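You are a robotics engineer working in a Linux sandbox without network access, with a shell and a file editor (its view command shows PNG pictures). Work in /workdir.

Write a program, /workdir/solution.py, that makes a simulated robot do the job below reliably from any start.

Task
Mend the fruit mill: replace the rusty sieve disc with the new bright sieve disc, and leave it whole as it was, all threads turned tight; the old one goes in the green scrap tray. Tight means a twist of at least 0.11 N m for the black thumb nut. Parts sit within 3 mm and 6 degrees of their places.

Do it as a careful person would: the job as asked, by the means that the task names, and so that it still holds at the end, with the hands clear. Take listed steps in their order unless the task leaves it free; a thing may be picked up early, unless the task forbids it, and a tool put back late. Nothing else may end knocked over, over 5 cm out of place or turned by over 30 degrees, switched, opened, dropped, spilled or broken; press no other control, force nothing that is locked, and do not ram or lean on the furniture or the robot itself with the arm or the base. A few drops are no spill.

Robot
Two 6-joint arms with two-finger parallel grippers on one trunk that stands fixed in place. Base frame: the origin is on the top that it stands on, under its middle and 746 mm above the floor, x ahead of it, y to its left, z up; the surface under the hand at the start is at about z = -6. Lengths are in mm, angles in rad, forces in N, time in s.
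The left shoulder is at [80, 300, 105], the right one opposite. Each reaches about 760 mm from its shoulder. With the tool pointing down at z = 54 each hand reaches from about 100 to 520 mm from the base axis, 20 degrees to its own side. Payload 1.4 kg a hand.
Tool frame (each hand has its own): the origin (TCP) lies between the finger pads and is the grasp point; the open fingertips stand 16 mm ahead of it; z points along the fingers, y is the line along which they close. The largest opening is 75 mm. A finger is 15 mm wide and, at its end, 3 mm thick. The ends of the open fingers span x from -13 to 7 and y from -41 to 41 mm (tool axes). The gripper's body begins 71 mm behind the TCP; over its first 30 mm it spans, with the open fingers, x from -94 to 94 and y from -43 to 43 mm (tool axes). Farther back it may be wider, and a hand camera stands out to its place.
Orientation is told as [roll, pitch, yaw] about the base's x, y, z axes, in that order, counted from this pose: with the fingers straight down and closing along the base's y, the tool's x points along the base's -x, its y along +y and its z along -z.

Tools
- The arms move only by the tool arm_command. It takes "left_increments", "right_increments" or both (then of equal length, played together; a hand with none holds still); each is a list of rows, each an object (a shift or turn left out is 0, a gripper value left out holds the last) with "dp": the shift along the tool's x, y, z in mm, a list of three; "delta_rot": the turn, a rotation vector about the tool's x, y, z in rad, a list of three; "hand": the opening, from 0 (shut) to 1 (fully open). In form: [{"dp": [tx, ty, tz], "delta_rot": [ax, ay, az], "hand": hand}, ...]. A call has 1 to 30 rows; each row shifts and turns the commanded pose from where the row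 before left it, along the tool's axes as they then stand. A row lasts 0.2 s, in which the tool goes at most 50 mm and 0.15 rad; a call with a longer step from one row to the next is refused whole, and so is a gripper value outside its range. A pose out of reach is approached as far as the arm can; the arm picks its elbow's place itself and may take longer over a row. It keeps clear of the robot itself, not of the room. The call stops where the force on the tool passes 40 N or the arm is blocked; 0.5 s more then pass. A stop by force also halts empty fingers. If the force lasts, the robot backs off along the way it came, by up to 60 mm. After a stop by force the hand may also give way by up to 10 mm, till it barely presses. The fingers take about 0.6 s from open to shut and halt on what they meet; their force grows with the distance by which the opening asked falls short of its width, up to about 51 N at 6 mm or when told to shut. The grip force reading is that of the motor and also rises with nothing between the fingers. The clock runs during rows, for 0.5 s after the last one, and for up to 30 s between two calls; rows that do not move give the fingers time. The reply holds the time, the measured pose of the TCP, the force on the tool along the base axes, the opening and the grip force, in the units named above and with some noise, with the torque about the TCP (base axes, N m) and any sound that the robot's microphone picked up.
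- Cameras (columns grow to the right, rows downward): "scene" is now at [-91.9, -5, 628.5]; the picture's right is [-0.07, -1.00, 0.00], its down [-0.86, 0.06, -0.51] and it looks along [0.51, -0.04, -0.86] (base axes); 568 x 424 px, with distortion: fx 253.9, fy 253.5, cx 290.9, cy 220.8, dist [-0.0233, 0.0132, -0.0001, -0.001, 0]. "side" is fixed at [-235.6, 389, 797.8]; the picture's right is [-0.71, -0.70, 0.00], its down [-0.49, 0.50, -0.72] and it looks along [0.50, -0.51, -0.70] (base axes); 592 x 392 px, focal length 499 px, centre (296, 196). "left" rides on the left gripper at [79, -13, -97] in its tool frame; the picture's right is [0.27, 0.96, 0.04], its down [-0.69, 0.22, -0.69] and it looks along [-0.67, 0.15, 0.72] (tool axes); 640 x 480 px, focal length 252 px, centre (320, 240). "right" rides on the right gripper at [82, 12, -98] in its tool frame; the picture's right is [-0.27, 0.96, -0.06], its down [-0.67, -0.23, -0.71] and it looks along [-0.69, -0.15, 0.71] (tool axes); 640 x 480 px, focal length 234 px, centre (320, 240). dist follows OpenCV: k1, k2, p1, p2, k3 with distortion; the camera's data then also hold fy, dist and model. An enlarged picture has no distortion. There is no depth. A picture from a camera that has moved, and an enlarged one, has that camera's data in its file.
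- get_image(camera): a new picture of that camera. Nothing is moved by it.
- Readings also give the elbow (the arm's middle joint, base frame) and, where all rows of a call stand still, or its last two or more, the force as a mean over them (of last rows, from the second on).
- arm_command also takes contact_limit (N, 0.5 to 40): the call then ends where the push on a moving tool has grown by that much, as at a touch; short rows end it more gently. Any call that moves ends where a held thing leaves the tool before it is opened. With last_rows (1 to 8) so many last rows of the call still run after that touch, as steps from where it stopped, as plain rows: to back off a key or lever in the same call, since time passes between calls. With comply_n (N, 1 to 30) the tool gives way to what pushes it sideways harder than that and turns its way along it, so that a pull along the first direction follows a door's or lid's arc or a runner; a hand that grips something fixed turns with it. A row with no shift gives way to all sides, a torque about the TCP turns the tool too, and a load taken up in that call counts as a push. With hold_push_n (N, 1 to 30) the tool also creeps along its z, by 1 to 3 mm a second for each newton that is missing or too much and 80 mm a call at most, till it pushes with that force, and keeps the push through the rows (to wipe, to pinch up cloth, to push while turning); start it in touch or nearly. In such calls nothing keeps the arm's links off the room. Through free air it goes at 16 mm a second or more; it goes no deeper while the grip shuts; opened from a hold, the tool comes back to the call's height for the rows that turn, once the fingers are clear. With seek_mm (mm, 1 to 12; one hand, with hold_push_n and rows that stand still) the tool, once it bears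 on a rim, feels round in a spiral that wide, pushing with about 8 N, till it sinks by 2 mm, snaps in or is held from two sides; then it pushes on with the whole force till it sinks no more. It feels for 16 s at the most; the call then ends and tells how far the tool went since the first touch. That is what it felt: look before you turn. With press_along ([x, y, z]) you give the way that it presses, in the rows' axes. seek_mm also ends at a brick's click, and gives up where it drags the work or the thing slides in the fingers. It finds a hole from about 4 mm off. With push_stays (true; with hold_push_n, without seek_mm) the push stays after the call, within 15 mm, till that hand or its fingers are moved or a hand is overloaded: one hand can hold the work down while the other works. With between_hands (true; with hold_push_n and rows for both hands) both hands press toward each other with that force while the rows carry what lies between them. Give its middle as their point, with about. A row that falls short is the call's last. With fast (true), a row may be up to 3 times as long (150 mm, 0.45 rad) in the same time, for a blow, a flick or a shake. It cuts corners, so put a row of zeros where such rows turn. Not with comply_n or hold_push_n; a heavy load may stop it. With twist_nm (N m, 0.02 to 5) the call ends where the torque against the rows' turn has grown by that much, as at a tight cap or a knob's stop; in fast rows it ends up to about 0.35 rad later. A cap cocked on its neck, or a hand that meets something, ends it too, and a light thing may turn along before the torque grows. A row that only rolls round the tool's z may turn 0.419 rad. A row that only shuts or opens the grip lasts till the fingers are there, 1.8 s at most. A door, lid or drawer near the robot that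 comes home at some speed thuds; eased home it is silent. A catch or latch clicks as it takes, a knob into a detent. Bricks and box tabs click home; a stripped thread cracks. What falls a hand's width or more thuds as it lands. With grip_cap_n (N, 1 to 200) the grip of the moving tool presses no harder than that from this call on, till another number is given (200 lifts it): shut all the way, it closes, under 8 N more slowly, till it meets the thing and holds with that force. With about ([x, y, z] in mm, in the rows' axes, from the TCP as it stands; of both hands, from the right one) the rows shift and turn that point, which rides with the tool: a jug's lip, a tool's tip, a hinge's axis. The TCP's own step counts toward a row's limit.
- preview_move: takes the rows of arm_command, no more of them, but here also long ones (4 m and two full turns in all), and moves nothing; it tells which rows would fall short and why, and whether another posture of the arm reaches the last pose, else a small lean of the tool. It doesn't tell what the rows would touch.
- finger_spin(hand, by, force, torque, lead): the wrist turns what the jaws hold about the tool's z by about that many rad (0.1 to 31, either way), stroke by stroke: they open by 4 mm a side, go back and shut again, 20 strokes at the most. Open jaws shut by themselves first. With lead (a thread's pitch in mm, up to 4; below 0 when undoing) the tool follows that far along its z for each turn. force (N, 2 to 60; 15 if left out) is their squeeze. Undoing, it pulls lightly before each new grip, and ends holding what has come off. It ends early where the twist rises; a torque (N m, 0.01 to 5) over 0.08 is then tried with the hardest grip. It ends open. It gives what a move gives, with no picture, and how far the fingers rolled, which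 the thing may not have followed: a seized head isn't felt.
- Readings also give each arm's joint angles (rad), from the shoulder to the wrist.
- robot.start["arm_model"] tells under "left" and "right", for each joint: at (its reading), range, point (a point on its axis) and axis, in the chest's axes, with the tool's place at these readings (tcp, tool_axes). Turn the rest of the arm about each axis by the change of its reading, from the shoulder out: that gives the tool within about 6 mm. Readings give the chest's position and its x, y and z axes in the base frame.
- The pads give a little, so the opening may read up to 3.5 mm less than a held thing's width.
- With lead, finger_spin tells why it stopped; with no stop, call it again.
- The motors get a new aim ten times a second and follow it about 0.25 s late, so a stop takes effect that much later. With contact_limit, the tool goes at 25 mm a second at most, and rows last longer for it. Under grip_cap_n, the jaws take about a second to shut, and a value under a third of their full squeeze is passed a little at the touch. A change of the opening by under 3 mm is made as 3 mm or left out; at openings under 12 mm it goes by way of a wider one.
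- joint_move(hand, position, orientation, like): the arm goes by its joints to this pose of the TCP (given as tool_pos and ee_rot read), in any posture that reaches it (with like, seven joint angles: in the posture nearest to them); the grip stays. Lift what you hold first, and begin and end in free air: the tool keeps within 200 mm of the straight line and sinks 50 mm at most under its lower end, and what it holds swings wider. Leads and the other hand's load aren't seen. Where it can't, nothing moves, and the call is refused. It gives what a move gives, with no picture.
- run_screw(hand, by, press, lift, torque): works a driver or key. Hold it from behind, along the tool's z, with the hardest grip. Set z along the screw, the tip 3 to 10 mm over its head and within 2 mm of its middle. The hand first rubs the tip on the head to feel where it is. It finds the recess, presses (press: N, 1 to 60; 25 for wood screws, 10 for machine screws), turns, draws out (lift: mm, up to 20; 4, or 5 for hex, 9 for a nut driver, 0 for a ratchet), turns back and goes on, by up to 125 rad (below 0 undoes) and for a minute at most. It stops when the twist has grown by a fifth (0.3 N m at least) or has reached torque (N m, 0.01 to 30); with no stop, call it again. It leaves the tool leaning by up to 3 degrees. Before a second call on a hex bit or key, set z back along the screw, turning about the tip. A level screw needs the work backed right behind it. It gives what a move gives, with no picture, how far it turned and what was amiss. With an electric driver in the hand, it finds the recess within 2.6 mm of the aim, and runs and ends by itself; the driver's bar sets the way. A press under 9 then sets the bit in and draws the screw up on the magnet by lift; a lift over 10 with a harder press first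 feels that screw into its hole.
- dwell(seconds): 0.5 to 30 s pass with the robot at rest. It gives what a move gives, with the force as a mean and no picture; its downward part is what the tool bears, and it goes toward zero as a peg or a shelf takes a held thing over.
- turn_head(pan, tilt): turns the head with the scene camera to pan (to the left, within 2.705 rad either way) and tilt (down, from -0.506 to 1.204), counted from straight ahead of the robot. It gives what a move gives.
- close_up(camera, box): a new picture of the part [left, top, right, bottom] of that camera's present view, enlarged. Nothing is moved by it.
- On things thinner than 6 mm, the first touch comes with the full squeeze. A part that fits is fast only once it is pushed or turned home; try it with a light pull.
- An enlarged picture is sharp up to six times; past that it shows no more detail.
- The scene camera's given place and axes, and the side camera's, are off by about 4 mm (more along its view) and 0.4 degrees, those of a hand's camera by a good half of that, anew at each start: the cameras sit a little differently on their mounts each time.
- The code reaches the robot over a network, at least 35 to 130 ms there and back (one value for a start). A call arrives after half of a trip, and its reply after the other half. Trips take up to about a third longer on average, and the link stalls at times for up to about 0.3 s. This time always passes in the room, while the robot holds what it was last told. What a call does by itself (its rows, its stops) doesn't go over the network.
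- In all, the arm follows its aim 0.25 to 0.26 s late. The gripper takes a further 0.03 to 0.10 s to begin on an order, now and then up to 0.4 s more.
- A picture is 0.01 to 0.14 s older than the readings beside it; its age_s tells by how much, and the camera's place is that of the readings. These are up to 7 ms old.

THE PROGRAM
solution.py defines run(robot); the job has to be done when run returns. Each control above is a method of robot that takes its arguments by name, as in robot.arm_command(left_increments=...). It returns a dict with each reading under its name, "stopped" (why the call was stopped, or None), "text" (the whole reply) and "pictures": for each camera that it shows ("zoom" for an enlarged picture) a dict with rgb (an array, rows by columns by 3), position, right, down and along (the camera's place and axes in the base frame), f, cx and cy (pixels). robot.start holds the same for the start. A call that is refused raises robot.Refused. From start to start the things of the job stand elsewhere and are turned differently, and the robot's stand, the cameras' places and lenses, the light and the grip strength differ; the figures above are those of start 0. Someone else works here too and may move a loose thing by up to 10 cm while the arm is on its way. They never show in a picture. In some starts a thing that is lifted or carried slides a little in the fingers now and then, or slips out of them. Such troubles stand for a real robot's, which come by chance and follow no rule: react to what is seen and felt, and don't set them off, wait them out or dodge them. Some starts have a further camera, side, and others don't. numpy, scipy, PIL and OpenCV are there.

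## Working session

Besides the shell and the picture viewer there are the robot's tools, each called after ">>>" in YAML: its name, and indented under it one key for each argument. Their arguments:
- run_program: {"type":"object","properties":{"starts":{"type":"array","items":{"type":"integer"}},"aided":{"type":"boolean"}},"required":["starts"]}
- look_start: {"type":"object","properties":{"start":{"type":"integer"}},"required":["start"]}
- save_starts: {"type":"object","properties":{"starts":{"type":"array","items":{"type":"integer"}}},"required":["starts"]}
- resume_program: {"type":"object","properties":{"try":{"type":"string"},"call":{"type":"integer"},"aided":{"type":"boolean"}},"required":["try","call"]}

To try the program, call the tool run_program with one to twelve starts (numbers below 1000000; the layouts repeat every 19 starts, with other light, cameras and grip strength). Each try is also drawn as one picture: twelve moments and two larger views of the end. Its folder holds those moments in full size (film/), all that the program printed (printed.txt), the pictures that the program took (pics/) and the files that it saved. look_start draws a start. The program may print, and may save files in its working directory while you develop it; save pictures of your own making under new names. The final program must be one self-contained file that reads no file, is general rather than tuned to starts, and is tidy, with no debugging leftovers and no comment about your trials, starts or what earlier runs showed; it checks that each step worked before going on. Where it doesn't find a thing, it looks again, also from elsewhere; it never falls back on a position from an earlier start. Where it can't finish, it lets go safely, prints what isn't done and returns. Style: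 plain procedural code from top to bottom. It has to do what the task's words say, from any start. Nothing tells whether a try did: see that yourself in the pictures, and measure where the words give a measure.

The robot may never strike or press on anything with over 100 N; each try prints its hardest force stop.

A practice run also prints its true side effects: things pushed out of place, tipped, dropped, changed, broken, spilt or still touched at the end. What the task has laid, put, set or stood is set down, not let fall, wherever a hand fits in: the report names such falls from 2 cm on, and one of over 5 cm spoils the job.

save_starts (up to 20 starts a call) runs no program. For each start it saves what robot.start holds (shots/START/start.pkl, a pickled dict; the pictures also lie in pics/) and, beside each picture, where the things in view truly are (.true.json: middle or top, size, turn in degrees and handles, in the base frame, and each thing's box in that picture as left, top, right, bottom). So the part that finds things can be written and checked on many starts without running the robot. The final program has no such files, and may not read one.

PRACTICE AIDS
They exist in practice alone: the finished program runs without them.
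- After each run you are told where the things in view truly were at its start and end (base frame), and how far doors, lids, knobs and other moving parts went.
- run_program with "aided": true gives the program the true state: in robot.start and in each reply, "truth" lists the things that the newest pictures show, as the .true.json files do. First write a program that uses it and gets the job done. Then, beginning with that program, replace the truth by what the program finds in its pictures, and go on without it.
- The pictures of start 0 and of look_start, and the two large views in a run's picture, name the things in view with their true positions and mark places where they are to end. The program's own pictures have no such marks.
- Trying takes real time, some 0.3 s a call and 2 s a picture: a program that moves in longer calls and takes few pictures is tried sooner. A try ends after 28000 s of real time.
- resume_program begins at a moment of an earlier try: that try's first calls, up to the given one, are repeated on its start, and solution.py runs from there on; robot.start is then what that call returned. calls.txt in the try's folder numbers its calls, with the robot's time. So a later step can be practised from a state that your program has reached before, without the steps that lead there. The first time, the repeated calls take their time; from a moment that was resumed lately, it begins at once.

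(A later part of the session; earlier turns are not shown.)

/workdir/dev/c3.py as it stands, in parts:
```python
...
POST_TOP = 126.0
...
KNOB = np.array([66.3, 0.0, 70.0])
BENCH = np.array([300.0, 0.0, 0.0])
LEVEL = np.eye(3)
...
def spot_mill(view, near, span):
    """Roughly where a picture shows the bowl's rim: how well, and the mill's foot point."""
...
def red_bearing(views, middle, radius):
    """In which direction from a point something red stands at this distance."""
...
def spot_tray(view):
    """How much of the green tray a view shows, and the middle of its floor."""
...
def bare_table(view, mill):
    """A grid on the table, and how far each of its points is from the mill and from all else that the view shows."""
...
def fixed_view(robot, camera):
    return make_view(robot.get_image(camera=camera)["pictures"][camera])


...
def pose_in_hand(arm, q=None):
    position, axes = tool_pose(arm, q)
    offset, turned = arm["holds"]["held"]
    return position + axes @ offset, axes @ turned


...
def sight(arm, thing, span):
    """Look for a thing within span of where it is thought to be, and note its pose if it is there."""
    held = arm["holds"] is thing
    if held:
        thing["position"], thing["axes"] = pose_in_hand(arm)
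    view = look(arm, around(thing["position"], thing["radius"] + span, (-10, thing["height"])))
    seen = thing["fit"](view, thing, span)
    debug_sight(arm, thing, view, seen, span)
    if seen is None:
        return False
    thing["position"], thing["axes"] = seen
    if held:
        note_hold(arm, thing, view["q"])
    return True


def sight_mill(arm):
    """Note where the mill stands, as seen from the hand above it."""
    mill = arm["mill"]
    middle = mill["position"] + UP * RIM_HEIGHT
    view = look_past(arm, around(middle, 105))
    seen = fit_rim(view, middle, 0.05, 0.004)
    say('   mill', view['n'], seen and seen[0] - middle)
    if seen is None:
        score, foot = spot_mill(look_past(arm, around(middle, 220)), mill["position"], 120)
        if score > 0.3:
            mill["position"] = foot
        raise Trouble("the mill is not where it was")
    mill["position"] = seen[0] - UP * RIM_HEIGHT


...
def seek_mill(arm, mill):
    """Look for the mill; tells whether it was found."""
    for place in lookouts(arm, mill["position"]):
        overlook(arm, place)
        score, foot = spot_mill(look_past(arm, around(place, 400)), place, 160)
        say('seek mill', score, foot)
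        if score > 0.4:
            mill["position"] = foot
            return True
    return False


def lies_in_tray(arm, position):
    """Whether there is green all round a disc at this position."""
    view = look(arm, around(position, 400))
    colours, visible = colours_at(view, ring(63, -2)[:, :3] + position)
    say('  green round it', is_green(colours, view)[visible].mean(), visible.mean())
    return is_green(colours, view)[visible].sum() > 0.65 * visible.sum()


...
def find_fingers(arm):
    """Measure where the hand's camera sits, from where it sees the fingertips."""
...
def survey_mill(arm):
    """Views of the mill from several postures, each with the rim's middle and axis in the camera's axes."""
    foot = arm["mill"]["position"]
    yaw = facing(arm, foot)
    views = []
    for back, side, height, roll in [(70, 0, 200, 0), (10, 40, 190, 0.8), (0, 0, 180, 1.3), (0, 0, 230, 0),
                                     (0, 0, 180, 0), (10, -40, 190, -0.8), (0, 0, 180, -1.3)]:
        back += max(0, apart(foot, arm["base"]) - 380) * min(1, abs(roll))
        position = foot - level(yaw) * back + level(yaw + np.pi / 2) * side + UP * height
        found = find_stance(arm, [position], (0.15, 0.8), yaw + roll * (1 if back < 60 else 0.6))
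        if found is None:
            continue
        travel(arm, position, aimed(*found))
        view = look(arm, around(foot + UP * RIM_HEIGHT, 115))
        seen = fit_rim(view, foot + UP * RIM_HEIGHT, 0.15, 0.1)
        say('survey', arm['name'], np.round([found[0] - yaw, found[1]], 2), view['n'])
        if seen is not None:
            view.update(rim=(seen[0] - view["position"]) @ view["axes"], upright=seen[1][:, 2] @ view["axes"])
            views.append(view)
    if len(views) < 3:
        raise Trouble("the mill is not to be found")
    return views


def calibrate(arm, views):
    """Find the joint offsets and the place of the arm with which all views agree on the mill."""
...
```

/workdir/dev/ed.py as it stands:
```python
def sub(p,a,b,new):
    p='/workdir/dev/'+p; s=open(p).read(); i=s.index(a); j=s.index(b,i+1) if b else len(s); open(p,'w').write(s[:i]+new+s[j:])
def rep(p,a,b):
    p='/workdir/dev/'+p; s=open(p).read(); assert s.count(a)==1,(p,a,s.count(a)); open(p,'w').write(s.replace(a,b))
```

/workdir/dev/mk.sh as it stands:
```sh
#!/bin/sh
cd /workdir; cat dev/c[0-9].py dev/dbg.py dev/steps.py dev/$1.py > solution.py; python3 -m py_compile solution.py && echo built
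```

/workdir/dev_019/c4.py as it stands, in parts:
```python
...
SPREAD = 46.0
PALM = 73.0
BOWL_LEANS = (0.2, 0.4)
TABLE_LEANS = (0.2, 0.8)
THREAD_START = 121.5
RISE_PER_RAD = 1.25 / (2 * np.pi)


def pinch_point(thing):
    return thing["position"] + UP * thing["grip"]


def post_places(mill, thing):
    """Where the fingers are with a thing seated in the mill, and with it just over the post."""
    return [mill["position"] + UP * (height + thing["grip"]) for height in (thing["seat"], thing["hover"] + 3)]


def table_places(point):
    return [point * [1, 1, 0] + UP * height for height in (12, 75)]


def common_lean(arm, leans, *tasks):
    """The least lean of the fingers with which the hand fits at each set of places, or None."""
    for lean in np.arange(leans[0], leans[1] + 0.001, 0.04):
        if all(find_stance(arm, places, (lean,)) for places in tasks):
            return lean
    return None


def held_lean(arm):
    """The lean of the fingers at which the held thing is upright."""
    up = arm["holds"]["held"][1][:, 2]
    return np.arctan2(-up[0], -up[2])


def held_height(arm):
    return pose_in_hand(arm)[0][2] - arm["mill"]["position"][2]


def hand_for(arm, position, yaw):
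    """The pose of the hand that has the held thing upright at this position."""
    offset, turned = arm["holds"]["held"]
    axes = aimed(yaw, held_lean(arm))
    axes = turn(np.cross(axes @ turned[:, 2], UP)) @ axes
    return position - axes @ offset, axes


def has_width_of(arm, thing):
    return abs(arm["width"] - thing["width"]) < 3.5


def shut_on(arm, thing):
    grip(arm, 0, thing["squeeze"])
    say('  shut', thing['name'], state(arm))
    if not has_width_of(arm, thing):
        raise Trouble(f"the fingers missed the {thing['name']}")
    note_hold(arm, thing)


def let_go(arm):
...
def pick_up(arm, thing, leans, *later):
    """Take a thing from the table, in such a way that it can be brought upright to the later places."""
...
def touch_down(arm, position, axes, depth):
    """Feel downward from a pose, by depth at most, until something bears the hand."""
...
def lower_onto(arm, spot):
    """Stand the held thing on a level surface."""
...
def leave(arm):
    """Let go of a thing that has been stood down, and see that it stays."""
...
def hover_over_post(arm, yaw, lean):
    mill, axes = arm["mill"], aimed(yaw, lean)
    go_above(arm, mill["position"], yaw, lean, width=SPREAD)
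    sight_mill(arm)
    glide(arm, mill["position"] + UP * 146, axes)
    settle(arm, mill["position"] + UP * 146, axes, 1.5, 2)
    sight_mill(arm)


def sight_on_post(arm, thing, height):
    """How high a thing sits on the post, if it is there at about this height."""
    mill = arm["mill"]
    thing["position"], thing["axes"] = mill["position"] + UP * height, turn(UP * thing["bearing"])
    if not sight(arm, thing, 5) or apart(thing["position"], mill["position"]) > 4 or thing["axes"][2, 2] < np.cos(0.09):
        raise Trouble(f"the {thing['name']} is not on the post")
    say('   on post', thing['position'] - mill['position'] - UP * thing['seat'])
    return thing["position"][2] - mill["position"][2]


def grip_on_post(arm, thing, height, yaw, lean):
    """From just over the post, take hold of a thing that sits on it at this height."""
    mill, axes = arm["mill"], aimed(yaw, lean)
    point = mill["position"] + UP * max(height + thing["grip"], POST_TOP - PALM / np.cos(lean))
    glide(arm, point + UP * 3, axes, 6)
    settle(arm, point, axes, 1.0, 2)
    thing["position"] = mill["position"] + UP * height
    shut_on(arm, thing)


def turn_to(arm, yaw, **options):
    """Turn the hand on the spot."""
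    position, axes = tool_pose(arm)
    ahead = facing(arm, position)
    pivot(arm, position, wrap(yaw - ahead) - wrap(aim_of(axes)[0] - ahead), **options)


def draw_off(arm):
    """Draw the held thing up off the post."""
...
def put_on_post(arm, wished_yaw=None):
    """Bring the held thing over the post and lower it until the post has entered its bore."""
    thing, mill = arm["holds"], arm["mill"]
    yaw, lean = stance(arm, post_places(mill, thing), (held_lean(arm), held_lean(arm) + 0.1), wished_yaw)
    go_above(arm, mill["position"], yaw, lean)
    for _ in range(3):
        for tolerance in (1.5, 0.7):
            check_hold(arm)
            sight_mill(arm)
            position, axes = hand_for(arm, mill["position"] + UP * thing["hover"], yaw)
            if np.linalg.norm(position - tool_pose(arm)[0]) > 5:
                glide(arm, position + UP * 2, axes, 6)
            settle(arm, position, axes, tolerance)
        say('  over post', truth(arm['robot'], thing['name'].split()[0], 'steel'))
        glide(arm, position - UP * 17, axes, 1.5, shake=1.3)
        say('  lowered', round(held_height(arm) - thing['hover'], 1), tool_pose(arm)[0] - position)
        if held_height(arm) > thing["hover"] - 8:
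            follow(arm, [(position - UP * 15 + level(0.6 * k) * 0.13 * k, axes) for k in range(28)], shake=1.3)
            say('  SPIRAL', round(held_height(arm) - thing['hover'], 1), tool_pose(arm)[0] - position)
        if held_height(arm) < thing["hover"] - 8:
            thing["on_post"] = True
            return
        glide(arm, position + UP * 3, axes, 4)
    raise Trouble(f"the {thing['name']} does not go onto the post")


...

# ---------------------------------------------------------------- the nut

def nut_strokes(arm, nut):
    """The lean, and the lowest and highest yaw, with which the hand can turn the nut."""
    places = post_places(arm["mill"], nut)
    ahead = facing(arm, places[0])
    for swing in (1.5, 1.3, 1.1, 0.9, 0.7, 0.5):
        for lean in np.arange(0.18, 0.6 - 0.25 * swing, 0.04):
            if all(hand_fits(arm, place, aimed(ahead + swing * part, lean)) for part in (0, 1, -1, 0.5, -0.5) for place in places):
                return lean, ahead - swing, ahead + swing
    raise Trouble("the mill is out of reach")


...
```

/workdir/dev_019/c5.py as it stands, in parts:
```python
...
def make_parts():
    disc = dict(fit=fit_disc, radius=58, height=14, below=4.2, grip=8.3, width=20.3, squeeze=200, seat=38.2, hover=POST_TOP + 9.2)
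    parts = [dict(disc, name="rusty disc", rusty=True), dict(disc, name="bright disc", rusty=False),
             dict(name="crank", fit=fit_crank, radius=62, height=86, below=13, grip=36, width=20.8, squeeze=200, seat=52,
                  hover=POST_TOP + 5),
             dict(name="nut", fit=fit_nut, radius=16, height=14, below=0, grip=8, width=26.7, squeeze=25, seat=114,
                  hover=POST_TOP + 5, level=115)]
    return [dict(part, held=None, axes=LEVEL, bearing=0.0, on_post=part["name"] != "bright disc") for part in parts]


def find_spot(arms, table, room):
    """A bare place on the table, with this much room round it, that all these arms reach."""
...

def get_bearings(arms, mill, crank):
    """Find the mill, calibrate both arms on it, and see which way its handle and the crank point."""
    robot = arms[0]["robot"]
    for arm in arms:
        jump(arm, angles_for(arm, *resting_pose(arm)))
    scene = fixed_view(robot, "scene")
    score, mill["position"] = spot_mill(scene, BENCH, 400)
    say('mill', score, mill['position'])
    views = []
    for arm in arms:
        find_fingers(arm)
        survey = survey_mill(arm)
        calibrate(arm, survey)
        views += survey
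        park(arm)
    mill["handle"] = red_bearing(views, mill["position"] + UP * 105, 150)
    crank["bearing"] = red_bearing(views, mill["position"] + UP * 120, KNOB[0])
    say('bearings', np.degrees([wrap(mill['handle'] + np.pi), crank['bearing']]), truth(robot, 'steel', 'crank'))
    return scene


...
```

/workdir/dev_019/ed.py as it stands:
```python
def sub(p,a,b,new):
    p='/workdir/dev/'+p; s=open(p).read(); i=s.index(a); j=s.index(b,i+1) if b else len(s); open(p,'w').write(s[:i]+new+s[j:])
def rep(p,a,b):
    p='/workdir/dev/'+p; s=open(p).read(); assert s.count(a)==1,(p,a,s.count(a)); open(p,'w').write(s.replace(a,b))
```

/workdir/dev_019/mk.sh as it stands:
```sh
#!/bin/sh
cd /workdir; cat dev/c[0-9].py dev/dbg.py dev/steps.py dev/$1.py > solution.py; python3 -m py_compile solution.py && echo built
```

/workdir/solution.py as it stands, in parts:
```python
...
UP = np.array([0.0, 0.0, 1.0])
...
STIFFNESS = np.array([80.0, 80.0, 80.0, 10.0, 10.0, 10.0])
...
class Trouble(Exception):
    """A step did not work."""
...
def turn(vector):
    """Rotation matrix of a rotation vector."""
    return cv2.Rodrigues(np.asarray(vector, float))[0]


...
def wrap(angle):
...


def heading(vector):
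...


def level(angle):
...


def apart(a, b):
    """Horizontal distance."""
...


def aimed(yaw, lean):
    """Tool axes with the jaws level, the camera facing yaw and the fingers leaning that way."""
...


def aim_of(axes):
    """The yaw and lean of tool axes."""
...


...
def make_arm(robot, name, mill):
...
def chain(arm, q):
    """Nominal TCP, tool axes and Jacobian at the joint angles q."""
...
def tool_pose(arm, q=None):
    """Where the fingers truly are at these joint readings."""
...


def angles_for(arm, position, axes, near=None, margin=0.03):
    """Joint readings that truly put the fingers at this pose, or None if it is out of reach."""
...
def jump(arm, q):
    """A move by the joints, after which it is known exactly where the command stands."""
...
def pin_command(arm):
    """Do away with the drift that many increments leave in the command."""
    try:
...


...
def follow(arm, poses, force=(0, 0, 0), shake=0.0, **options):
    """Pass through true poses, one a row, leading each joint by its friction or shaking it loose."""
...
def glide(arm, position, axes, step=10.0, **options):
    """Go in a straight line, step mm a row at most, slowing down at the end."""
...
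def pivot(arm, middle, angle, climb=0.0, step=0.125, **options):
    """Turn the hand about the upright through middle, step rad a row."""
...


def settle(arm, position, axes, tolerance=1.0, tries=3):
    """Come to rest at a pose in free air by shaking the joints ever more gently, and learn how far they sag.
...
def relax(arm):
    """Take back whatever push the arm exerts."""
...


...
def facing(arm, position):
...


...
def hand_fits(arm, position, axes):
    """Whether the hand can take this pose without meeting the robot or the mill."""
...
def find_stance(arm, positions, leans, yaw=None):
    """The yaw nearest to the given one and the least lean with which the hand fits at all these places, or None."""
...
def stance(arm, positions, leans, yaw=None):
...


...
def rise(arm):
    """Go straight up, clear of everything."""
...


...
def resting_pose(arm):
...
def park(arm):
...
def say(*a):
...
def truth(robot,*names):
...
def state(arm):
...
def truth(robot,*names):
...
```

```bash
cd /workdir; python3 - <<'E'
exec(open('/workdir/dev/ed.py').read())
rep('c3.py','if score > 0.4:','if score > 0.5:')
sub('c3.py','''    if seen is None:
        score, foot''','''    mill["position"] = seen[0]''','''    mill["lost"] = seen is None
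    if mill["lost"]:
        raise Trouble("the mill is not where it was")
''')
sub('c4.py','def sight_on_post','def grip_on_post','''def sight_on_post(arm, thing, height):
    """How high a thing sits on the post, or None if it is not there at about this height."""
    mill, bearing = arm["mill"], heading(thing["axes"][:, 0])
    for higher in (0, 8, 20):
        thing["position"], thing["axes"] = mill["position"] + UP * min(height + higher, THREAD_START), turn(UP * bearing)
        if sight(arm, thing, 5) and apart(thing["position"], mill["position"]) < 4 and thing["axes"][2, 2] > np.cos(0.09):
            say('   on post', thing['position'] - mill['position'] - UP * thing['seat'])
            return thing["position"][2] - mill["position"][2]
    thing["axes"] = turn(UP * bearing)
    return None


def is_seated(arm, thing):
    """From just over the post, see whether a thing is all the way down."""
    sight_mill(arm)
    height = sight_on_post(arm, thing, thing["seat"])
    return height is not None and abs(height - thing["seat"]) < 2.5


def withdraw(arm):
    """Let go of a thing on the post and go up to just over the post."""
    let_go(arm)
    glide(arm, arm["mill"]["position"] + UP * OVER_POST, tool_pose(arm)[1], 8)


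''')
rep('c4.py','PALM = 73.0\n','PALM = 73.0\nOVER_POST = 146.0\n')
rep('c4.py','''    glide(arm, mill["position"] + UP * 146, axes)
    settle(arm, mill["position"] + UP * 146, axes, 1.5, 2)''','''    glide(arm, mill["position"] + UP * OVER_POST, axes)
    settle(arm, mill["position"] + UP * OVER_POST, axes, 1.5, 2)''')
sub('c4.py','''        if held_height(arm) > thing["hover"] - 8:''','# ---------------------------------------------------------------- the nut','''        if held_height(arm) > POST_TOP - 3:
            follow(arm, [(position - UP * 15 + level(0.6 * k) * 0.13 * k, axes) for k in range(28)], shake=1.3)
            say('  SPIRAL', round(held_height(arm) - thing['hover'], 1), tool_pose(arm)[0] - position)
        if held_height(arm) < POST_TOP - 2.5:
            thing["on_post"] = True
            return
        glide(arm, position + UP * 3, axes, 4)
    raise Trouble(f"the {thing['name']} does not go onto the post")


def slide_down(arm, yaw):
    """Slide the held thing down the post, turn the hand to this yaw and leave the thing there."""
    thing, mill = arm["holds"], arm["mill"]
    carried = aim_of(tool_pose(arm)[1])[0]
    for height in np.linspace(held_height(arm), thing["seat"] + 10, 5)[1:]:
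        glide(arm, *hand_for(arm, mill["position"] + UP * height, carried), 4, shake=1.0)
        say('   slid', round(height), pose_in_hand(arm)[0] - mill['position'] - UP * height)
        if held_height(arm) > height + 13:
            raise Trouble(f"the {thing['name']} sticks on its way down")
    turn_to(arm, yaw)
    touch_down(arm, *hand_for(arm, mill["position"] + UP * (thing["seat"] + 5), yaw), 15)
    say('  seated', held_height(arm) - thing['seat'])
    withdraw(arm)


''')
sub('c4.py','def nut_strokes',None,'''def nut_strokes(arm, nut, leans):
    """The lean, and the lowest and highest yaw, with which the hand can turn the nut."""
    places = post_places(arm["mill"], nut)
    ahead = facing(arm, places[0])
    for swing in (1.5, 1.3, 1.1, 0.9, 0.7, 0.5, 0.3):
        for lean in np.arange(leans[0], max(leans[0], leans[-1] - 0.25 * swing) + 0.001, 0.04):
            if all(hand_fits(arm, place, aimed(ahead + swing * part, lean)) for part in (0, 1, -1, 0.5, -0.5) for place in places):
                return lean, ahead - swing, ahead + swing
    raise Trouble("the mill is out of reach")


def grip_nut_anew(arm, nut, yaw, lean):
    """Open, swing back to a yaw and shut on the nut again."""
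    let_go(arm)
    turn_to(arm, yaw)
    pin_command(arm)
    sight_mill(arm)
    nut["position"], nut["axes"] = arm["mill"]["position"] + UP * nut["level"], LEVEL
    settle(arm, pinch_point(nut), aimed(yaw, lean), 1.0, 2)
    shut_on(arm, nut)


def turn_nut(arm, nut, angle, press=0.0, **options):
    """Turn the held nut, going along with its thread and bearing down with press newtons."""
    climb = np.clip(nut["level"] + angle * RISE_PER_RAD, nut["seat"], THREAD_START) - nut["level"]
    nut["level"] += climb
    pivot(arm, tool_pose(arm)[0], angle, climb, force=-UP * press, **options)


def twist(arm):
    """The clockwise torque of the wrist, friction included: the mean of its reading and of what its give tells."""
    spin = chain(arm, arm["q"])[2][5, 5]
    return (arm["reply"][arm["name"] + "_ft_torque"][2] + STIFFNESS[5] * (arm["q"][5] - arm["command"][5]) * spin) / 2


def comes_off(arm):
    """Whether the held nut follows a light pull."""
    position, axes = tool_pose(arm)
    follow(arm, [(position + UP * 8, axes)] * 6, shake=1.2)
    say('  pulled', tool_pose(arm)[0] - position, truth(arm['robot'], 'nut', 'steel'))
    return tool_pose(arm)[0][2] - position[2] > 4.0


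def unscrew(arm, nut, lean, low, high):
    """Turn the held nut until it is free of its thread. Bearing down at first keeps the mill from turning along."""
    for _ in range(6):
        turn_nut(arm, nut, 0.08, press=5)
        say('  loosen', round(twist(arm), 3), state(arm))
    if abs(twist(arm)) > 0.3:
        raise Trouble("the nut does not come loose")
    for _ in range(int(60 / (high - low))):
        turn_nut(arm, nut, high - low - wrap(aim_of(tool_pose(arm)[1])[0] - low), twist_nm=JAMMED)
        say('  turned', state(arm))
        if nut["level"] > THREAD_START - 2 and comes_off(arm):
            nut["threaded"] = False
            return
        grip_nut_anew(arm, nut, low, lean)
    raise Trouble("the nut does not come off")


def screw_down(arm, nut, lean, low, high):
    """Turn the nut stroke by stroke, near its seat in short steps, until the twist has grown by TIGHT."""
    for _ in range(int(60 / (high - low))):
        grip_nut_anew(arm, nut, high, lean)
        room, load = high - low, TIGHT
        while room > 0.05:
            free = (nut["level"] - nut["seat"]) / RISE_PER_RAD - 2.0
            if free > 0.2:
                angle = min(room, free)
                turn_nut(arm, nut, -angle, twist_nm=JAMMED)
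            else:
                angle = min(room, 0.07 if load > 0.04 else 0.18)
                turn_nut(arm, nut, -angle, press=4)
            room -= angle
            load = twist(arm) - np.median(nut["idle twists"])
            say('  screwed', round(angle, 2), round(free, 1), round(load, 3), state(arm), [t[2] for t in truth(arm['robot'], 'nut', 'steel', 'crank')])
            if load > TIGHT:
                return
            if load < 0.04:
                nut["idle twists"].append(twist(arm))
    raise Trouble("the nut does not get tight")
''')
rep('c4.py','RISE_PER_RAD = 1.25 / (2 * np.pi)\n','RISE_PER_RAD = 1.25 / (2 * np.pi)\nTIGHT = 0.18\nJAMMED = 0.16\n')
rep('c4.py','TABLE_LEANS = (0.2, 0.8)\n','TABLE_LEANS = (0.2, 0.8)\nNUT_LEANS = (0.18, 0.6)\n')
rep('c5.py','''dict(part, held=None, axes=LEVEL, bearing=0.0, on_post=part["name"] != "bright disc") for part in parts]''','''dict(part, held=None, axes=LEVEL, on_post=part["name"] != "bright disc", threaded=part["name"] == "nut")
            for part in parts]''')
sub('c5.py','def get_bearings',None,'''def without(table, spot, room):
    """The table with a spot kept free."""
    return table[0], np.minimum(table[1], np.linalg.norm(table[0] - spot, axis=2) - room)


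def search(arms, seeker, thing):
    """Look for a thing with one hand's camera, and then with the other's; gives the arm that found it."""
    for arm in arms:
        if seeker(arm, thing):
            return arm
        park(arm)
    raise Trouble(f"the {thing['name']} is not to be found")


def recover(arm):
    """After a trouble: keep hold only of what can be carried, and go clear."""
    thing = arm["holds"]
    relax(arm)
    if not thing or thing["threaded"] or not has_width_of(arm, thing):
        let_go(arm)
    elif thing["on_post"]:
        draw_off(arm)
    rise(arm)
    if arm["mill"]["lost"]:
        search([arm], seek_mill, arm["mill"])


def attempt(step, arm, *arguments):
    """Do a step, beginning it anew after a trouble, and park the arm."""
    for tried in range(6):
        try:
            if tried:
                recover(arm)
            result = step(arm, *arguments)
            park(arm)
            return result
        except (Trouble, arm["robot"].Refused) as trouble:
            print(f"Trouble: {trouble}.")
            say('RETRY', trouble, truth(arm['robot'], 'nut', 'crank', 'rusty', 'bright', 'steel'))
    raise Trouble("six tries have failed")


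def learn_arm(arm):
    """Calibrate an arm and its camera on the mill; gives the views that it took."""
    find_fingers(arm)
    views = survey_mill(arm)
    calibrate(arm, views)
    return views


def get_bearings(arms, mill, crank):
    """Find the mill, calibrate both arms on it, and see which way its handle and the crank point."""
    robot = arms[0]["robot"]
    for arm in arms:
        jump(arm, angles_for(arm, *resting_pose(arm)))
    scene = fixed_view(robot, "scene")
    score, foot = spot_mill(scene, BENCH, 400)
    say('mill', score, foot)
    if score > 0.5:
        mill["position"] = foot
    else:
        park(search(arms, seek_mill, mill))
    views = [view for arm in arms for view in attempt(learn_arm, arm)]
    mill["handle"] = red_bearing(views, mill["position"] + UP * 105, 150)
    crank["axes"] = turn(UP * red_bearing(views, mill["position"] + UP * 120, KNOB[0]))
    say('bearings', np.degrees([wrap(mill['handle'] + np.pi), heading(crank['axes'][:, 0])]), truth(robot, 'steel', 'crank'))
    return scene


def fetch(arm, thing, leans, *later):
    if arm["holds"] is not thing:
        search([arm], seek, thing)
        pick_up(arm, thing, leans, *later)


def move_to_spot(arm, thing, spot):
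    fetch(arm, thing, TABLE_LEANS, table_places(spot))
    lower_onto(arm, spot)
    leave(arm)


def take_nut_off(arm, nut, spot):
    if nut["on_post"]:
        lean, low, high = nut_strokes(arm, nut, NUT_LEANS)
        say('strokes', lean, high - low)
        hover_over_post(arm, low, lean)
        height = sight_on_post(arm, nut, nut["level"])
        if height is not None:
            nut.update(level=height, threaded=True)
            grip_on_post(arm, nut, height, low, lean)
            unscrew(arm, nut, lean, low, high)
            draw_off(arm)
    move_to_spot(arm, nut, spot)


def grip_crank(arm, crank):
    """Take hold of the crank's sleeve, with its arm between the fingers; gives a yaw at which it can be lifted."""
    places, yaw = post_places(arm["mill"], crank), heading(crank["axes"][:, 0])
    for lean in np.arange(0.2, 0.65, 0.04):
        carry = hand_fits(arm, places[0], aimed(yaw, lean)) and find_stance(arm, places, (lean,), yaw)
        if carry:
            break
    else:
        raise Trouble("the crank is out of reach")
    say('crank stance', wrap(yaw - facing(arm, places[0])), wrap(carry[0] - yaw), lean)
    hover_over_post(arm, yaw, lean)
    height = sight_on_post(arm, crank, crank["seat"])
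    if height is None:
        raise Trouble("the crank is not on the post")
    yaw = heading(crank["axes"][:, 0])
    crank.setdefault("bearing", yaw)
    grip_on_post(arm, crank, crank["seat"] if height < crank["seat"] + 3 else height, yaw, lean)
    return carry[0]


def lift_crank(arm, crank):
    if crank["on_post"]:
        turn_to(arm, grip_crank(arm, crank), climb=3)
        draw_off(arm)


def take_disc_out(arm, disc):
    """Draw a disc off the post, if it is there."""
    yaw, lean = stance(arm, post_places(arm["mill"], disc), (BOWL_LEANS[1] - 0.04, BOWL_LEANS[1]))
    hover_over_post(arm, yaw, lean)
    height = sight_on_post(arm, disc, disc["seat"])
    if height is not None:
        grip_on_post(arm, disc, height, yaw, lean)
        draw_off(arm)


def scrap(arm, disc, tray):
    if disc["on_post"]:
        take_disc_out(arm, disc)
    fetch(arm, disc, TABLE_LEANS, table_places(tray["position"]))
    search([arm], seek_tray, tray)
    lower_onto(arm, tray["position"])
    if not lies_in_tray(arm, pose_in_hand(arm)[0]):
        raise Trouble("the scrap tray is not where it was")
    leave(arm)


def put_disc_in(arm, disc, table):
    places = post_places(arm["mill"], disc)
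    if disc["on_post"]:
        take_disc_out(arm, disc)
    if arm["holds"] is not disc:
        search([arm], seek, disc)
        if common_lean(arm, BOWL_LEANS, table_places(disc["position"]), places) is None:
            move_to_spot(arm, disc, find_spot([arm], table, 70))
        pick_up(arm, disc, BOWL_LEANS, places)
    put_on_post(arm)
    slide_down(arm, aim_of(tool_pose(arm)[1])[0])
    if not is_seated(arm, disc):
        raise Trouble("the bright disc has not gone all the way down")


def put_crank_back(arm, crank):
    lift_crank(arm, crank)
    put_on_post(arm, crank["bearing"])
    slide_down(arm, crank["bearing"] + aim_of(tool_pose(arm)[1])[0] - heading(pose_in_hand(arm)[1][:, 0]))
    if not is_seated(arm, crank) or abs(wrap(heading(crank["axes"][:, 0]) - crank["bearing"])) > 0.075:
        raise Trouble("the crank does not sit as it did")
    say('  crank off by', np.degrees(wrap(heading(crank["axes"][:, 0]) - crank["bearing"])))


def start_nut(arm, nut):
    """Set the nut on the post and turn it until its thread has caught."""
    fetch(arm, nut, TABLE_LEANS, post_places(arm["mill"], nut))
    _, low, high = nut_strokes(arm, nut, (held_lean(arm), held_lean(arm) + 0.2))
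    put_on_post(arm, high)
    turn_nut(arm, nut, low - high - wrap(aim_of(tool_pose(arm)[1])[0] - high), press=3, twist_nm=JAMMED)
    nut["idle twists"] = [twist(arm)]
    say('  started', round(twist(arm), 3), state(arm))
    relax(arm)
    if comes_off(arm):
        raise Trouble("the nut's thread has not caught")
    nut["threaded"] = True


def put_nut_back(arm, nut):
    lean, low, high = nut_strokes(arm, nut, NUT_LEANS)
    if nut["on_post"]:
        hover_over_post(arm, high, lean)
        nut["threaded"] = sight_on_post(arm, nut, nut["level"]) is not None
    if nut["threaded"]:
        glide(arm, arm["mill"]["position"] + UP * (nut["level"] + nut["grip"] + 3), aimed(high, lean), 6)
    else:
        nut["level"] = THREAD_START
        start_nut(arm, nut)
    screw_down(arm, nut, lean, low, high)
    withdraw(arm)
    if not is_seated(arm, nut):
        raise Trouble("the nut has not gone all the way down")
''')
rep('c5.py','hover=POST_TOP + 5, level=115)]','hover=POST_TOP + 5, level=115, idle_twists=[0.1])]')
rep('c5.py','''    nut["idle twists"] = [twist(arm)]\n''','')
s=open('dev/c4.py').read().replace('"idle twists"','"idle_twists"'); open('dev/c4.py','w').write(s)
rep('c3.py','''    if len(views) < 3:
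        raise Trouble("the mill is not to be found")''','''    arm["mill"]["lost"] = len(views) < 3
    if arm["mill"]["lost"]:
        raise Trouble("the mill is not where it was")''')
E
cat > dev/steps.py <<'E'
def s_setup(S):
    robot=S['robot']; mill=dict(name="mill",position=BENCH,handle=0.0,lost=False)
    arms=[make_arm(robot,h,mill) for h in('left','right')]
    old,new,crank,nut=make_parts()
    scene=get_bearings(arms,mill,crank)
    share,middle=spot_tray(scene)
    tray=dict(name="scrap tray",position=middle)
    if share<0.5: park(search(sorted(arms,key=lambda a:apart(a['base'],tray['position'])),seek_tray,tray))
    worker,holder=sorted(arms,key=lambda a:apart(a['base'],tray['position']))
    new['position']=holder['base']+[270,0,0]
    table=bare_table(scene,mill); relay=find_spot(arms,table,70)
    turner=min(arms,key=lambda a:apart(a['base'],mill['position']))
    spot=find_spot([turner],without(table,relay,70),40); say('spots',relay,spot,turner['name'])
    S.update(mill=mill,old=old,new=new,crank=crank,nut=nut,worker=worker,holder=holder,turner=turner,tray=tray,relay=relay,spot=spot,table=without(table,spot,25))
def s_relay(S):
    attempt(move_to_spot,search([S['holder'],S['worker']],seek,S['new']),S['new'],S['relay']); say(truth(S['robot'],'bright'))
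def s_unscrew(S):
    attempt(take_nut_off,S['turner'],S['nut'],S['spot']); say(truth(S['robot'],'nut'))
def s_crankoff(S): attempt(lift_crank,S['holder'],S['crank'])
def s_scrap(S): attempt(scrap,S['worker'],S['old'],S['tray']); say(truth(S['robot'],'rusty','tray'))
def s_newdisc(S): attempt(put_disc_in,S['worker'],S['new'],S['table']); say(truth(S['robot'],'bright','steel'))
def s_crankon(S): attempt(put_crank_back,S['holder'],S['crank']); say(truth(S['robot'],'crank','steel'))
def s_nuton(S): attempt(put_nut_back,S['turner'],S['nut']); say(truth(S['robot'],'nut','steel'))
STEPS=[s_setup,s_relay,s_unscrew,s_crankoff,s_scrap,s_newdisc,s_crankon,s_nuton]
E
cat > dev/lint.py <<'E'
import ast,sys,builtins,symtable
src=open(sys.argv[1]).read(); top=symtable.symtable(src,'x','exec'); G={s.get_name() for s in top.get_symbols() if s.is_assigned() or s.is_imported() or s.is_namespace()}
used=set(s.get_name() for s in top.get_symbols() if s.is_referenced())
def walk(t):
    free=set()
    for c in t.get_children(): free|=walk(c)
    for s in t.get_symbols():
        n=s.get_name()
        if s.is_global() and s.is_referenced():
            used.add(n)
            if n not in G and not hasattr(builtins,n): print('undefined',n,'in',t.get_name())
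        elif t is not top and s.is_local() and not s.is_referenced() and n not in free and n not in('_','.0') and len(sys.argv)>2: print('unused local',n,'in',t.get_name())
    return free|{s.get_name() for s in t.get_symbols() if s.is_free()}
walk(top)
if len(sys.argv)>2: print('unused',G-used)
E
dev/mk.sh e11; python3 dev/lint.py solution.py; grep -h "^fingers" runs/01[6-9]*/out.txt | awk '{print $NF}' | sort -n | head -4
```

```text
built
0.8023255813953488
0.8488372093023255
0.8604651162790697
0.8604651162790697
```

```bash
cd /workdir; python3 - <<'E'
exec(open('/workdir/dev/ed.py').read())
rep('c5.py','''        nut["level"] = THREAD_START
        start_nut''','''        start_nut''')
rep('c5.py','''    put_on_post(arm, high)
''','''    put_on_post(arm, high)
    nut["level"] = THREAD_START
''')
rep('c5.py','''    find_fingers(arm)
    views = survey_mill(arm)
''','''    measured = find_fingers(arm)
    views = survey_mill(arm)
    if not measured:
        find_fingers(arm)
''')
E
dev/mk.sh e11
cat > dev/sum.sh <<'E'
#!/bin/bash
cd /workdir
for d in $(ls -d runs/$1_start* | sort -V); do echo "## ${d#runs/} $(grep '^==' $d/out.txt | tail -1) $(grep -h 'crank off by' $d/out.txt | cut -c1-20| tr -d '\n')"; grep -E "RETRY|SPIRAL|SOUND|NOT SEEN|PIN REF|Error|seek mill$2" $d/out.txt | sed 's/\[(.*//; s/  */ /g' | cut -c1-150 | uniq -c | head -${3:-8}; done
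E
chmod +x dev/sum.sh
```

```text
built
```

>>> run_program:
  starts: [0,1,3,5,7,9,11,14]
  aided: true

```text
start 0: the program ran to its end; ended at 1111 s after 528 calls; force stops 0; side effects: none; picture: runs/020_start0/film.png
truly, at the start (base frame, mm): steel fruit mill middle [329.0, -112.0, 57.0], turned -51.0 degrees; bright sieve disc middle [217.0, 179.0, 12.0], turned 43.0 degrees; paddle crank middle [364.0, -154.0, 83.0], turned -51.0 degrees; black thumb nut middle [355.0, -144.0, 115.0], turned -51.0 degrees; rusty sieve disc middle [355.0, -144.0, 37.0], turned -51.0 degrees; scrap top [436.0, -374.0, -2.0], turned -74.0 degrees; green scrap tray middle [436.0, -374.0, 5.0], turned -74.0 degrees; sieve board middle [242.0, 166.0, -1.0], turned -60.0 degrees; fruit mill leaflet middle [667.0, -389.0, 127.0], turned -73.0 degrees
truly, at the end (base frame, mm): steel fruit mill middle [329.0, -112.0, 57.0], turned -50.0 degrees; bright sieve disc middle [356.0, -144.0, 37.0], turned -83.0 degrees; paddle crank middle [364.0, -154.0, 83.0], turned -50.0 degrees; black thumb nut middle [356.0, -145.0, 115.0], turned 7.0 degrees; rusty sieve disc middle [444.0, -376.0, 7.0], turned -87.0 degrees; scrap top [436.0, -374.0, -2.0], turned -74.0 degrees; green scrap tray middle [436.0, -374.0, 5.0], turned -74.0 degrees; sieve board middle [242.0, 166.0, -1.0], turned -60.0 degrees

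start 1: the program ran to its end; ended at 1162 s after 539 calls; force stops 0; side effects: none; picture: runs/020_start1/film.png
truly, at the start (base frame, mm): steel fruit mill middle [261.0, 45.0, 59.0], turned -116.0 degrees; bright sieve disc middle [304.0, 334.0, 14.0], turned 88.0 degrees; paddle crank middle [237.0, -5.0, 84.0], turned -116.0 degrees; black thumb nut middle [243.0, 7.0, 117.0], turned -116.0 degrees; rusty sieve disc middle [243.0, 7.0, 39.0], turned -116.0 degrees; scrap top [419.0, -267.0, 0.0], turned -73.0 degrees; green scrap tray middle [419.0, -267.0, 7.0], turned -73.0 degrees; sieve board middle [325.0, 330.0, 0.0], turned -102.0 degrees; fruit mill leaflet middle [636.0, -262.0, 128.0], turned -82.0 degrees
truly, at the end (base frame, mm): steel fruit mill middle [259.0, 44.0, 59.0], turned -115.0 degrees; bright sieve disc middle [242.0, 7.0, 39.0], turned 36.0 degrees; paddle crank middle [236.0, -5.0, 84.0], turned -115.0 degrees; black thumb nut middle [241.0, 6.0, 117.0], turned -48.0 degrees; rusty sieve disc middle [419.0, -269.0, 9.0], turned -164.0 degrees; scrap top [419.0, -267.0, 0.0], turned -73.0 degrees; sieve board middle [325.0, 330.0, 0.0], turned -102.0 degrees; green scrap tray middle [419.0, -267.0, 7.0], turned -73.0 degrees
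Trouble: the right arm was stopped: stopped in row 5 (right hand): the held thing left the tool; the commanded pose is now the measured one.

start 3: the program ran to its end; ended at 563 s after 276 calls; force stops 0; side effects: fm rusty is still touched; fm crank is still touched; picture: runs/020_start3/film.png
truly, at the start (base frame, mm): steel fruit mill middle [299.0, 53.0, 60.0], turned -158.0 degrees; bright sieve disc middle [367.0, 302.0, 15.0], turned -173.0 degrees; paddle crank middle [248.0, 33.0, 86.0], turned -158.0 degrees; black thumb nut middle [260.0, 38.0, 118.0], turned -158.0 degrees; rusty sieve disc middle [260.0, 38.0, 40.0], turned -158.0 degrees; scrap top [271.0, -271.0, 1.0], turned -81.0 degrees; sieve board middle [355.0, 304.0, 2.0], turned -106.0 degrees; fruit mill leaflet middle [574.0, -294.0, 130.0], turned -93.0 degrees; green scrap tray middle [271.0, -271.0, 8.0], turned -81.0 degrees
truly, at the end (base frame, mm): steel fruit mill middle [299.0, 53.0, 60.0], turned -158.0 degrees; bright sieve disc middle [127.0, -96.0, 6.0], turned 104.0 degrees; paddle crank middle [221.0, 480.0, 207.0], turned 51.0 degrees; black thumb nut middle [490.0, 172.0, 4.0], turned -151.0 degrees; rusty sieve disc middle [113.0, -450.0, 186.0], turned 67.0 degrees; scrap top [271.0, -271.0, 1.0], turned -81.0 degrees; sieve board middle [355.0, 304.0, 2.0], turned -106.0 degrees; green scrap tray middle [271.0, -271.0, 8.0], turned -81.0 degrees
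FAILED s_scrap index -1 is out of bounds for axis 0 with size 0

start 5: the program ran to its end; ended at 1056 s after 535 calls; force stops 0; side effects: none; picture: runs/020_start5/film.png
truly, at the start (base frame, mm): steel fruit mill middle [310.0, 12.0, 62.0], turned -95.0 degrees; bright sieve disc middle [323.0, 295.0, 17.0], turned 77.0 degrees; paddle crank middle [305.0, -43.0, 88.0], turned -95.0 degrees; black thumb nut middle [307.0, -30.0, 121.0], turned -178.0 degrees; rusty sieve disc middle [307.0, -30.0, 42.0], turned -95.0 degrees; scrap top [380.0, -329.0, 3.0], turned -91.0 degrees; green scrap tray middle [380.0, -329.0, 10.0], turned -91.0 degrees; sieve board middle [306.0, 309.0, 4.0], turned -88.0 degrees; fruit mill leaflet middle [641.0, -283.0, 132.0], turned -87.0 degrees
truly, at the end (base frame, mm): steel fruit mill middle [311.0, 10.0, 62.0], turned -95.0 degrees; bright sieve disc middle [308.0, -31.0, 42.0], turned 16.0 degrees; paddle crank middle [306.0, -44.0, 88.0], turned -95.0 degrees; black thumb nut middle [307.0, -31.0, 120.0], turned -48.0 degrees; rusty sieve disc middle [378.0, -333.0, 12.0], turned -150.0 degrees; scrap top [380.0, -329.0, 3.0], turned -91.0 degrees; sieve board middle [306.0, 309.0, 4.0], turned -88.0 degrees; green scrap tray middle [380.0, -329.0, 10.0], turned -91.0 degrees

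start 7: the program ran to its end; ended at 561 s after 278 calls; force stops 0; side effects: fm rusty is still touched; fm crank is still touched; picture: runs/020_start7/film.png
truly, at the start (base frame, mm): steel fruit mill middle [230.0, -7.0, 57.0], turned -48.0 degrees; bright sieve disc middle [239.0, 298.0, 12.0], turned 42.0 degrees; paddle crank middle [267.0, -48.0, 83.0], turned -48.0 degrees; black thumb nut middle [258.0, -38.0, 115.0], turned -48.0 degrees; rusty sieve disc middle [258.0, -38.0, 37.0], turned -48.0 degrees; scrap top [339.0, -247.0, -2.0], turned -78.0 degrees; green scrap tray middle [339.0, -247.0, 5.0], turned -78.0 degrees; sieve board middle [237.0, 317.0, -1.0], turned -97.0 degrees; fruit mill leaflet middle [602.0, -243.0, 127.0], turned -89.0 degrees
truly, at the end (base frame, mm): steel fruit mill middle [231.0, -7.0, 57.0], turned -48.0 degrees; bright sieve disc middle [444.0, 63.0, 3.0], turned -55.0 degrees; paddle crank middle [209.0, 484.0, 208.0], turned 51.0 degrees; black thumb nut middle [421.0, -410.0, 1.0], turned -144.0 degrees; rusty sieve disc middle [102.0, -443.0, 177.0], turned -177.0 degrees; scrap top [339.0, -247.0, -2.0], turned -78.0 degrees; sieve board middle [237.0, 317.0, -1.0], turned -97.0 degrees; green scrap tray middle [339.0, -247.0, 5.0], turned -78.0 degrees
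FAILED s_scrap index -1 is out of bounds for axis 0 with size 0

start 9: the program ran to its end; ended at 1110 s after 527 calls; force stops 0; side effects: none; picture: runs/020_start9/film.png
truly, at the start (base frame, mm): steel fruit mill middle [228.0, 88.0, 57.0], turned -70.0 degrees; bright sieve disc middle [219.0, 403.0, 12.0], turned 135.0 degrees; paddle crank middle [247.0, 36.0, 82.0], turned -70.0 degrees; black thumb nut middle [242.0, 48.0, 115.0], turned -70.0 degrees; rusty sieve disc middle [242.0, 48.0, 37.0], turned -70.0 degrees; scrap top [334.0, -231.0, -2.0], turned -91.0 degrees; green scrap tray middle [334.0, -231.0, 5.0], turned -91.0 degrees; fruit mill leaflet middle [551.0, -167.0, 126.0], turned -90.0 degrees; sieve board middle [233.0, 394.0, -2.0], turned -109.0 degrees
truly, at the end (base frame, mm): steel fruit mill middle [228.0, 87.0, 57.0], turned -70.0 degrees; bright sieve disc middle [243.0, 48.0, 37.0], turned -67.0 degrees; paddle crank middle [247.0, 35.0, 82.0], turned -71.0 degrees; black thumb nut middle [243.0, 47.0, 115.0], turned -5.0 degrees; rusty sieve disc middle [336.0, -225.0, 7.0], turned -117.0 degrees; scrap top [334.0, -231.0, -2.0], turned -91.0 degrees; sieve board middle [233.0, 394.0, -2.0], turned -109.0 degrees; green scrap tray middle [334.0, -231.0, 5.0], turned -91.0 degrees

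start 11: the program ran to its end; ended at 505 s after 245 calls; force stops 0; side effects: fm rusty is still touched; fm crank is still touched; picture: runs/020_start11/film.png
truly, at the start (base frame, mm): steel fruit mill middle [187.0, 25.0, 56.0], turned -93.0 degrees; bright sieve disc middle [351.0, 310.0, 11.0], turned 143.0 degrees; paddle crank middle [184.0, -30.0, 82.0], turned -93.0 degrees; black thumb nut middle [185.0, -17.0, 116.0], turned 168.0 degrees; rusty sieve disc middle [185.0, -17.0, 36.0], turned -93.0 degrees; scrap top [234.0, -337.0, -3.0], turned -66.0 degrees; sieve board middle [359.0, 291.0, -2.0], turned -130.0 degrees; fruit mill leaflet middle [487.0, -389.0, 126.0], turned -102.0 degrees; green scrap tray middle [234.0, -337.0, 4.0], turned -66.0 degrees
truly, at the end (base frame, mm): steel fruit mill middle [187.0, 24.0, 56.0], turned -93.0 degrees; bright sieve disc middle [430.0, 0.0, 2.0], turned 105.0 degrees; paddle crank middle [213.0, 483.0, 204.0], turned 49.0 degrees; black thumb nut middle [342.0, -172.0, 0.0], turned -55.0 degrees; rusty sieve disc middle [103.0, -443.0, 179.0], turned 127.0 degrees; scrap top [234.0, -337.0, -3.0], turned -66.0 degrees; green scrap tray middle [234.0, -337.0, 4.0], turned -66.0 degrees; sieve board middle [359.0, 291.0, -2.0], turned -130.0 degrees; fruit mill leaflet middle [487.0, -389.0, 126.0], turned -102.0 degrees
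FAILED s_scrap index -1 is out of bounds for axis 0 with size 0

start 14: the program ran to its end; ended at 581 s after 283 calls; force stops 0; side effects: fm rusty is still touched; fm crank is still touched; picture: runs/020_start14/film.png
truly, at the start (base frame, mm): steel fruit mill middle [201.0, 16.0, 60.0], turned -84.0 degrees; bright sieve disc middle [328.0, 350.0, 15.0], turned -166.0 degrees; paddle crank middle [206.0, -39.0, 86.0], turned -84.0 degrees; black thumb nut middle [205.0, -26.0, 118.0], turned -84.0 degrees; rusty sieve disc middle [205.0, -26.0, 40.0], turned -84.0 degrees; scrap top [291.0, -229.0, 1.0], turned -84.0 degrees; sieve board middle [333.0, 337.0, 2.0], turned -91.0 degrees; fruit mill leaflet middle [550.0, -252.0, 130.0], turned -88.0 degrees; green scrap tray middle [291.0, -229.0, 8.0], turned -84.0 degrees
truly, at the end (base frame, mm): steel fruit mill middle [201.0, 15.0, 60.0], turned -84.0 degrees; bright sieve disc middle [437.0, 75.0, 6.0], turned 150.0 degrees; paddle crank middle [218.0, 481.0, 211.0], turned 50.0 degrees; black thumb nut middle [363.0, -400.0, 4.0], turned 161.0 degrees; rusty sieve disc middle [110.0, -450.0, 186.0], turned 131.0 degrees; scrap top [291.0, -229.0, 1.0], turned -84.0 degrees; sieve board middle [333.0, 337.0, 2.0], turned -91.0 degrees; green scrap tray middle [291.0, -229.0, 8.0], turned -84.0 degrees
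FAILED s_scrap index -1 is out of bounds for axis 0 with size 0
```

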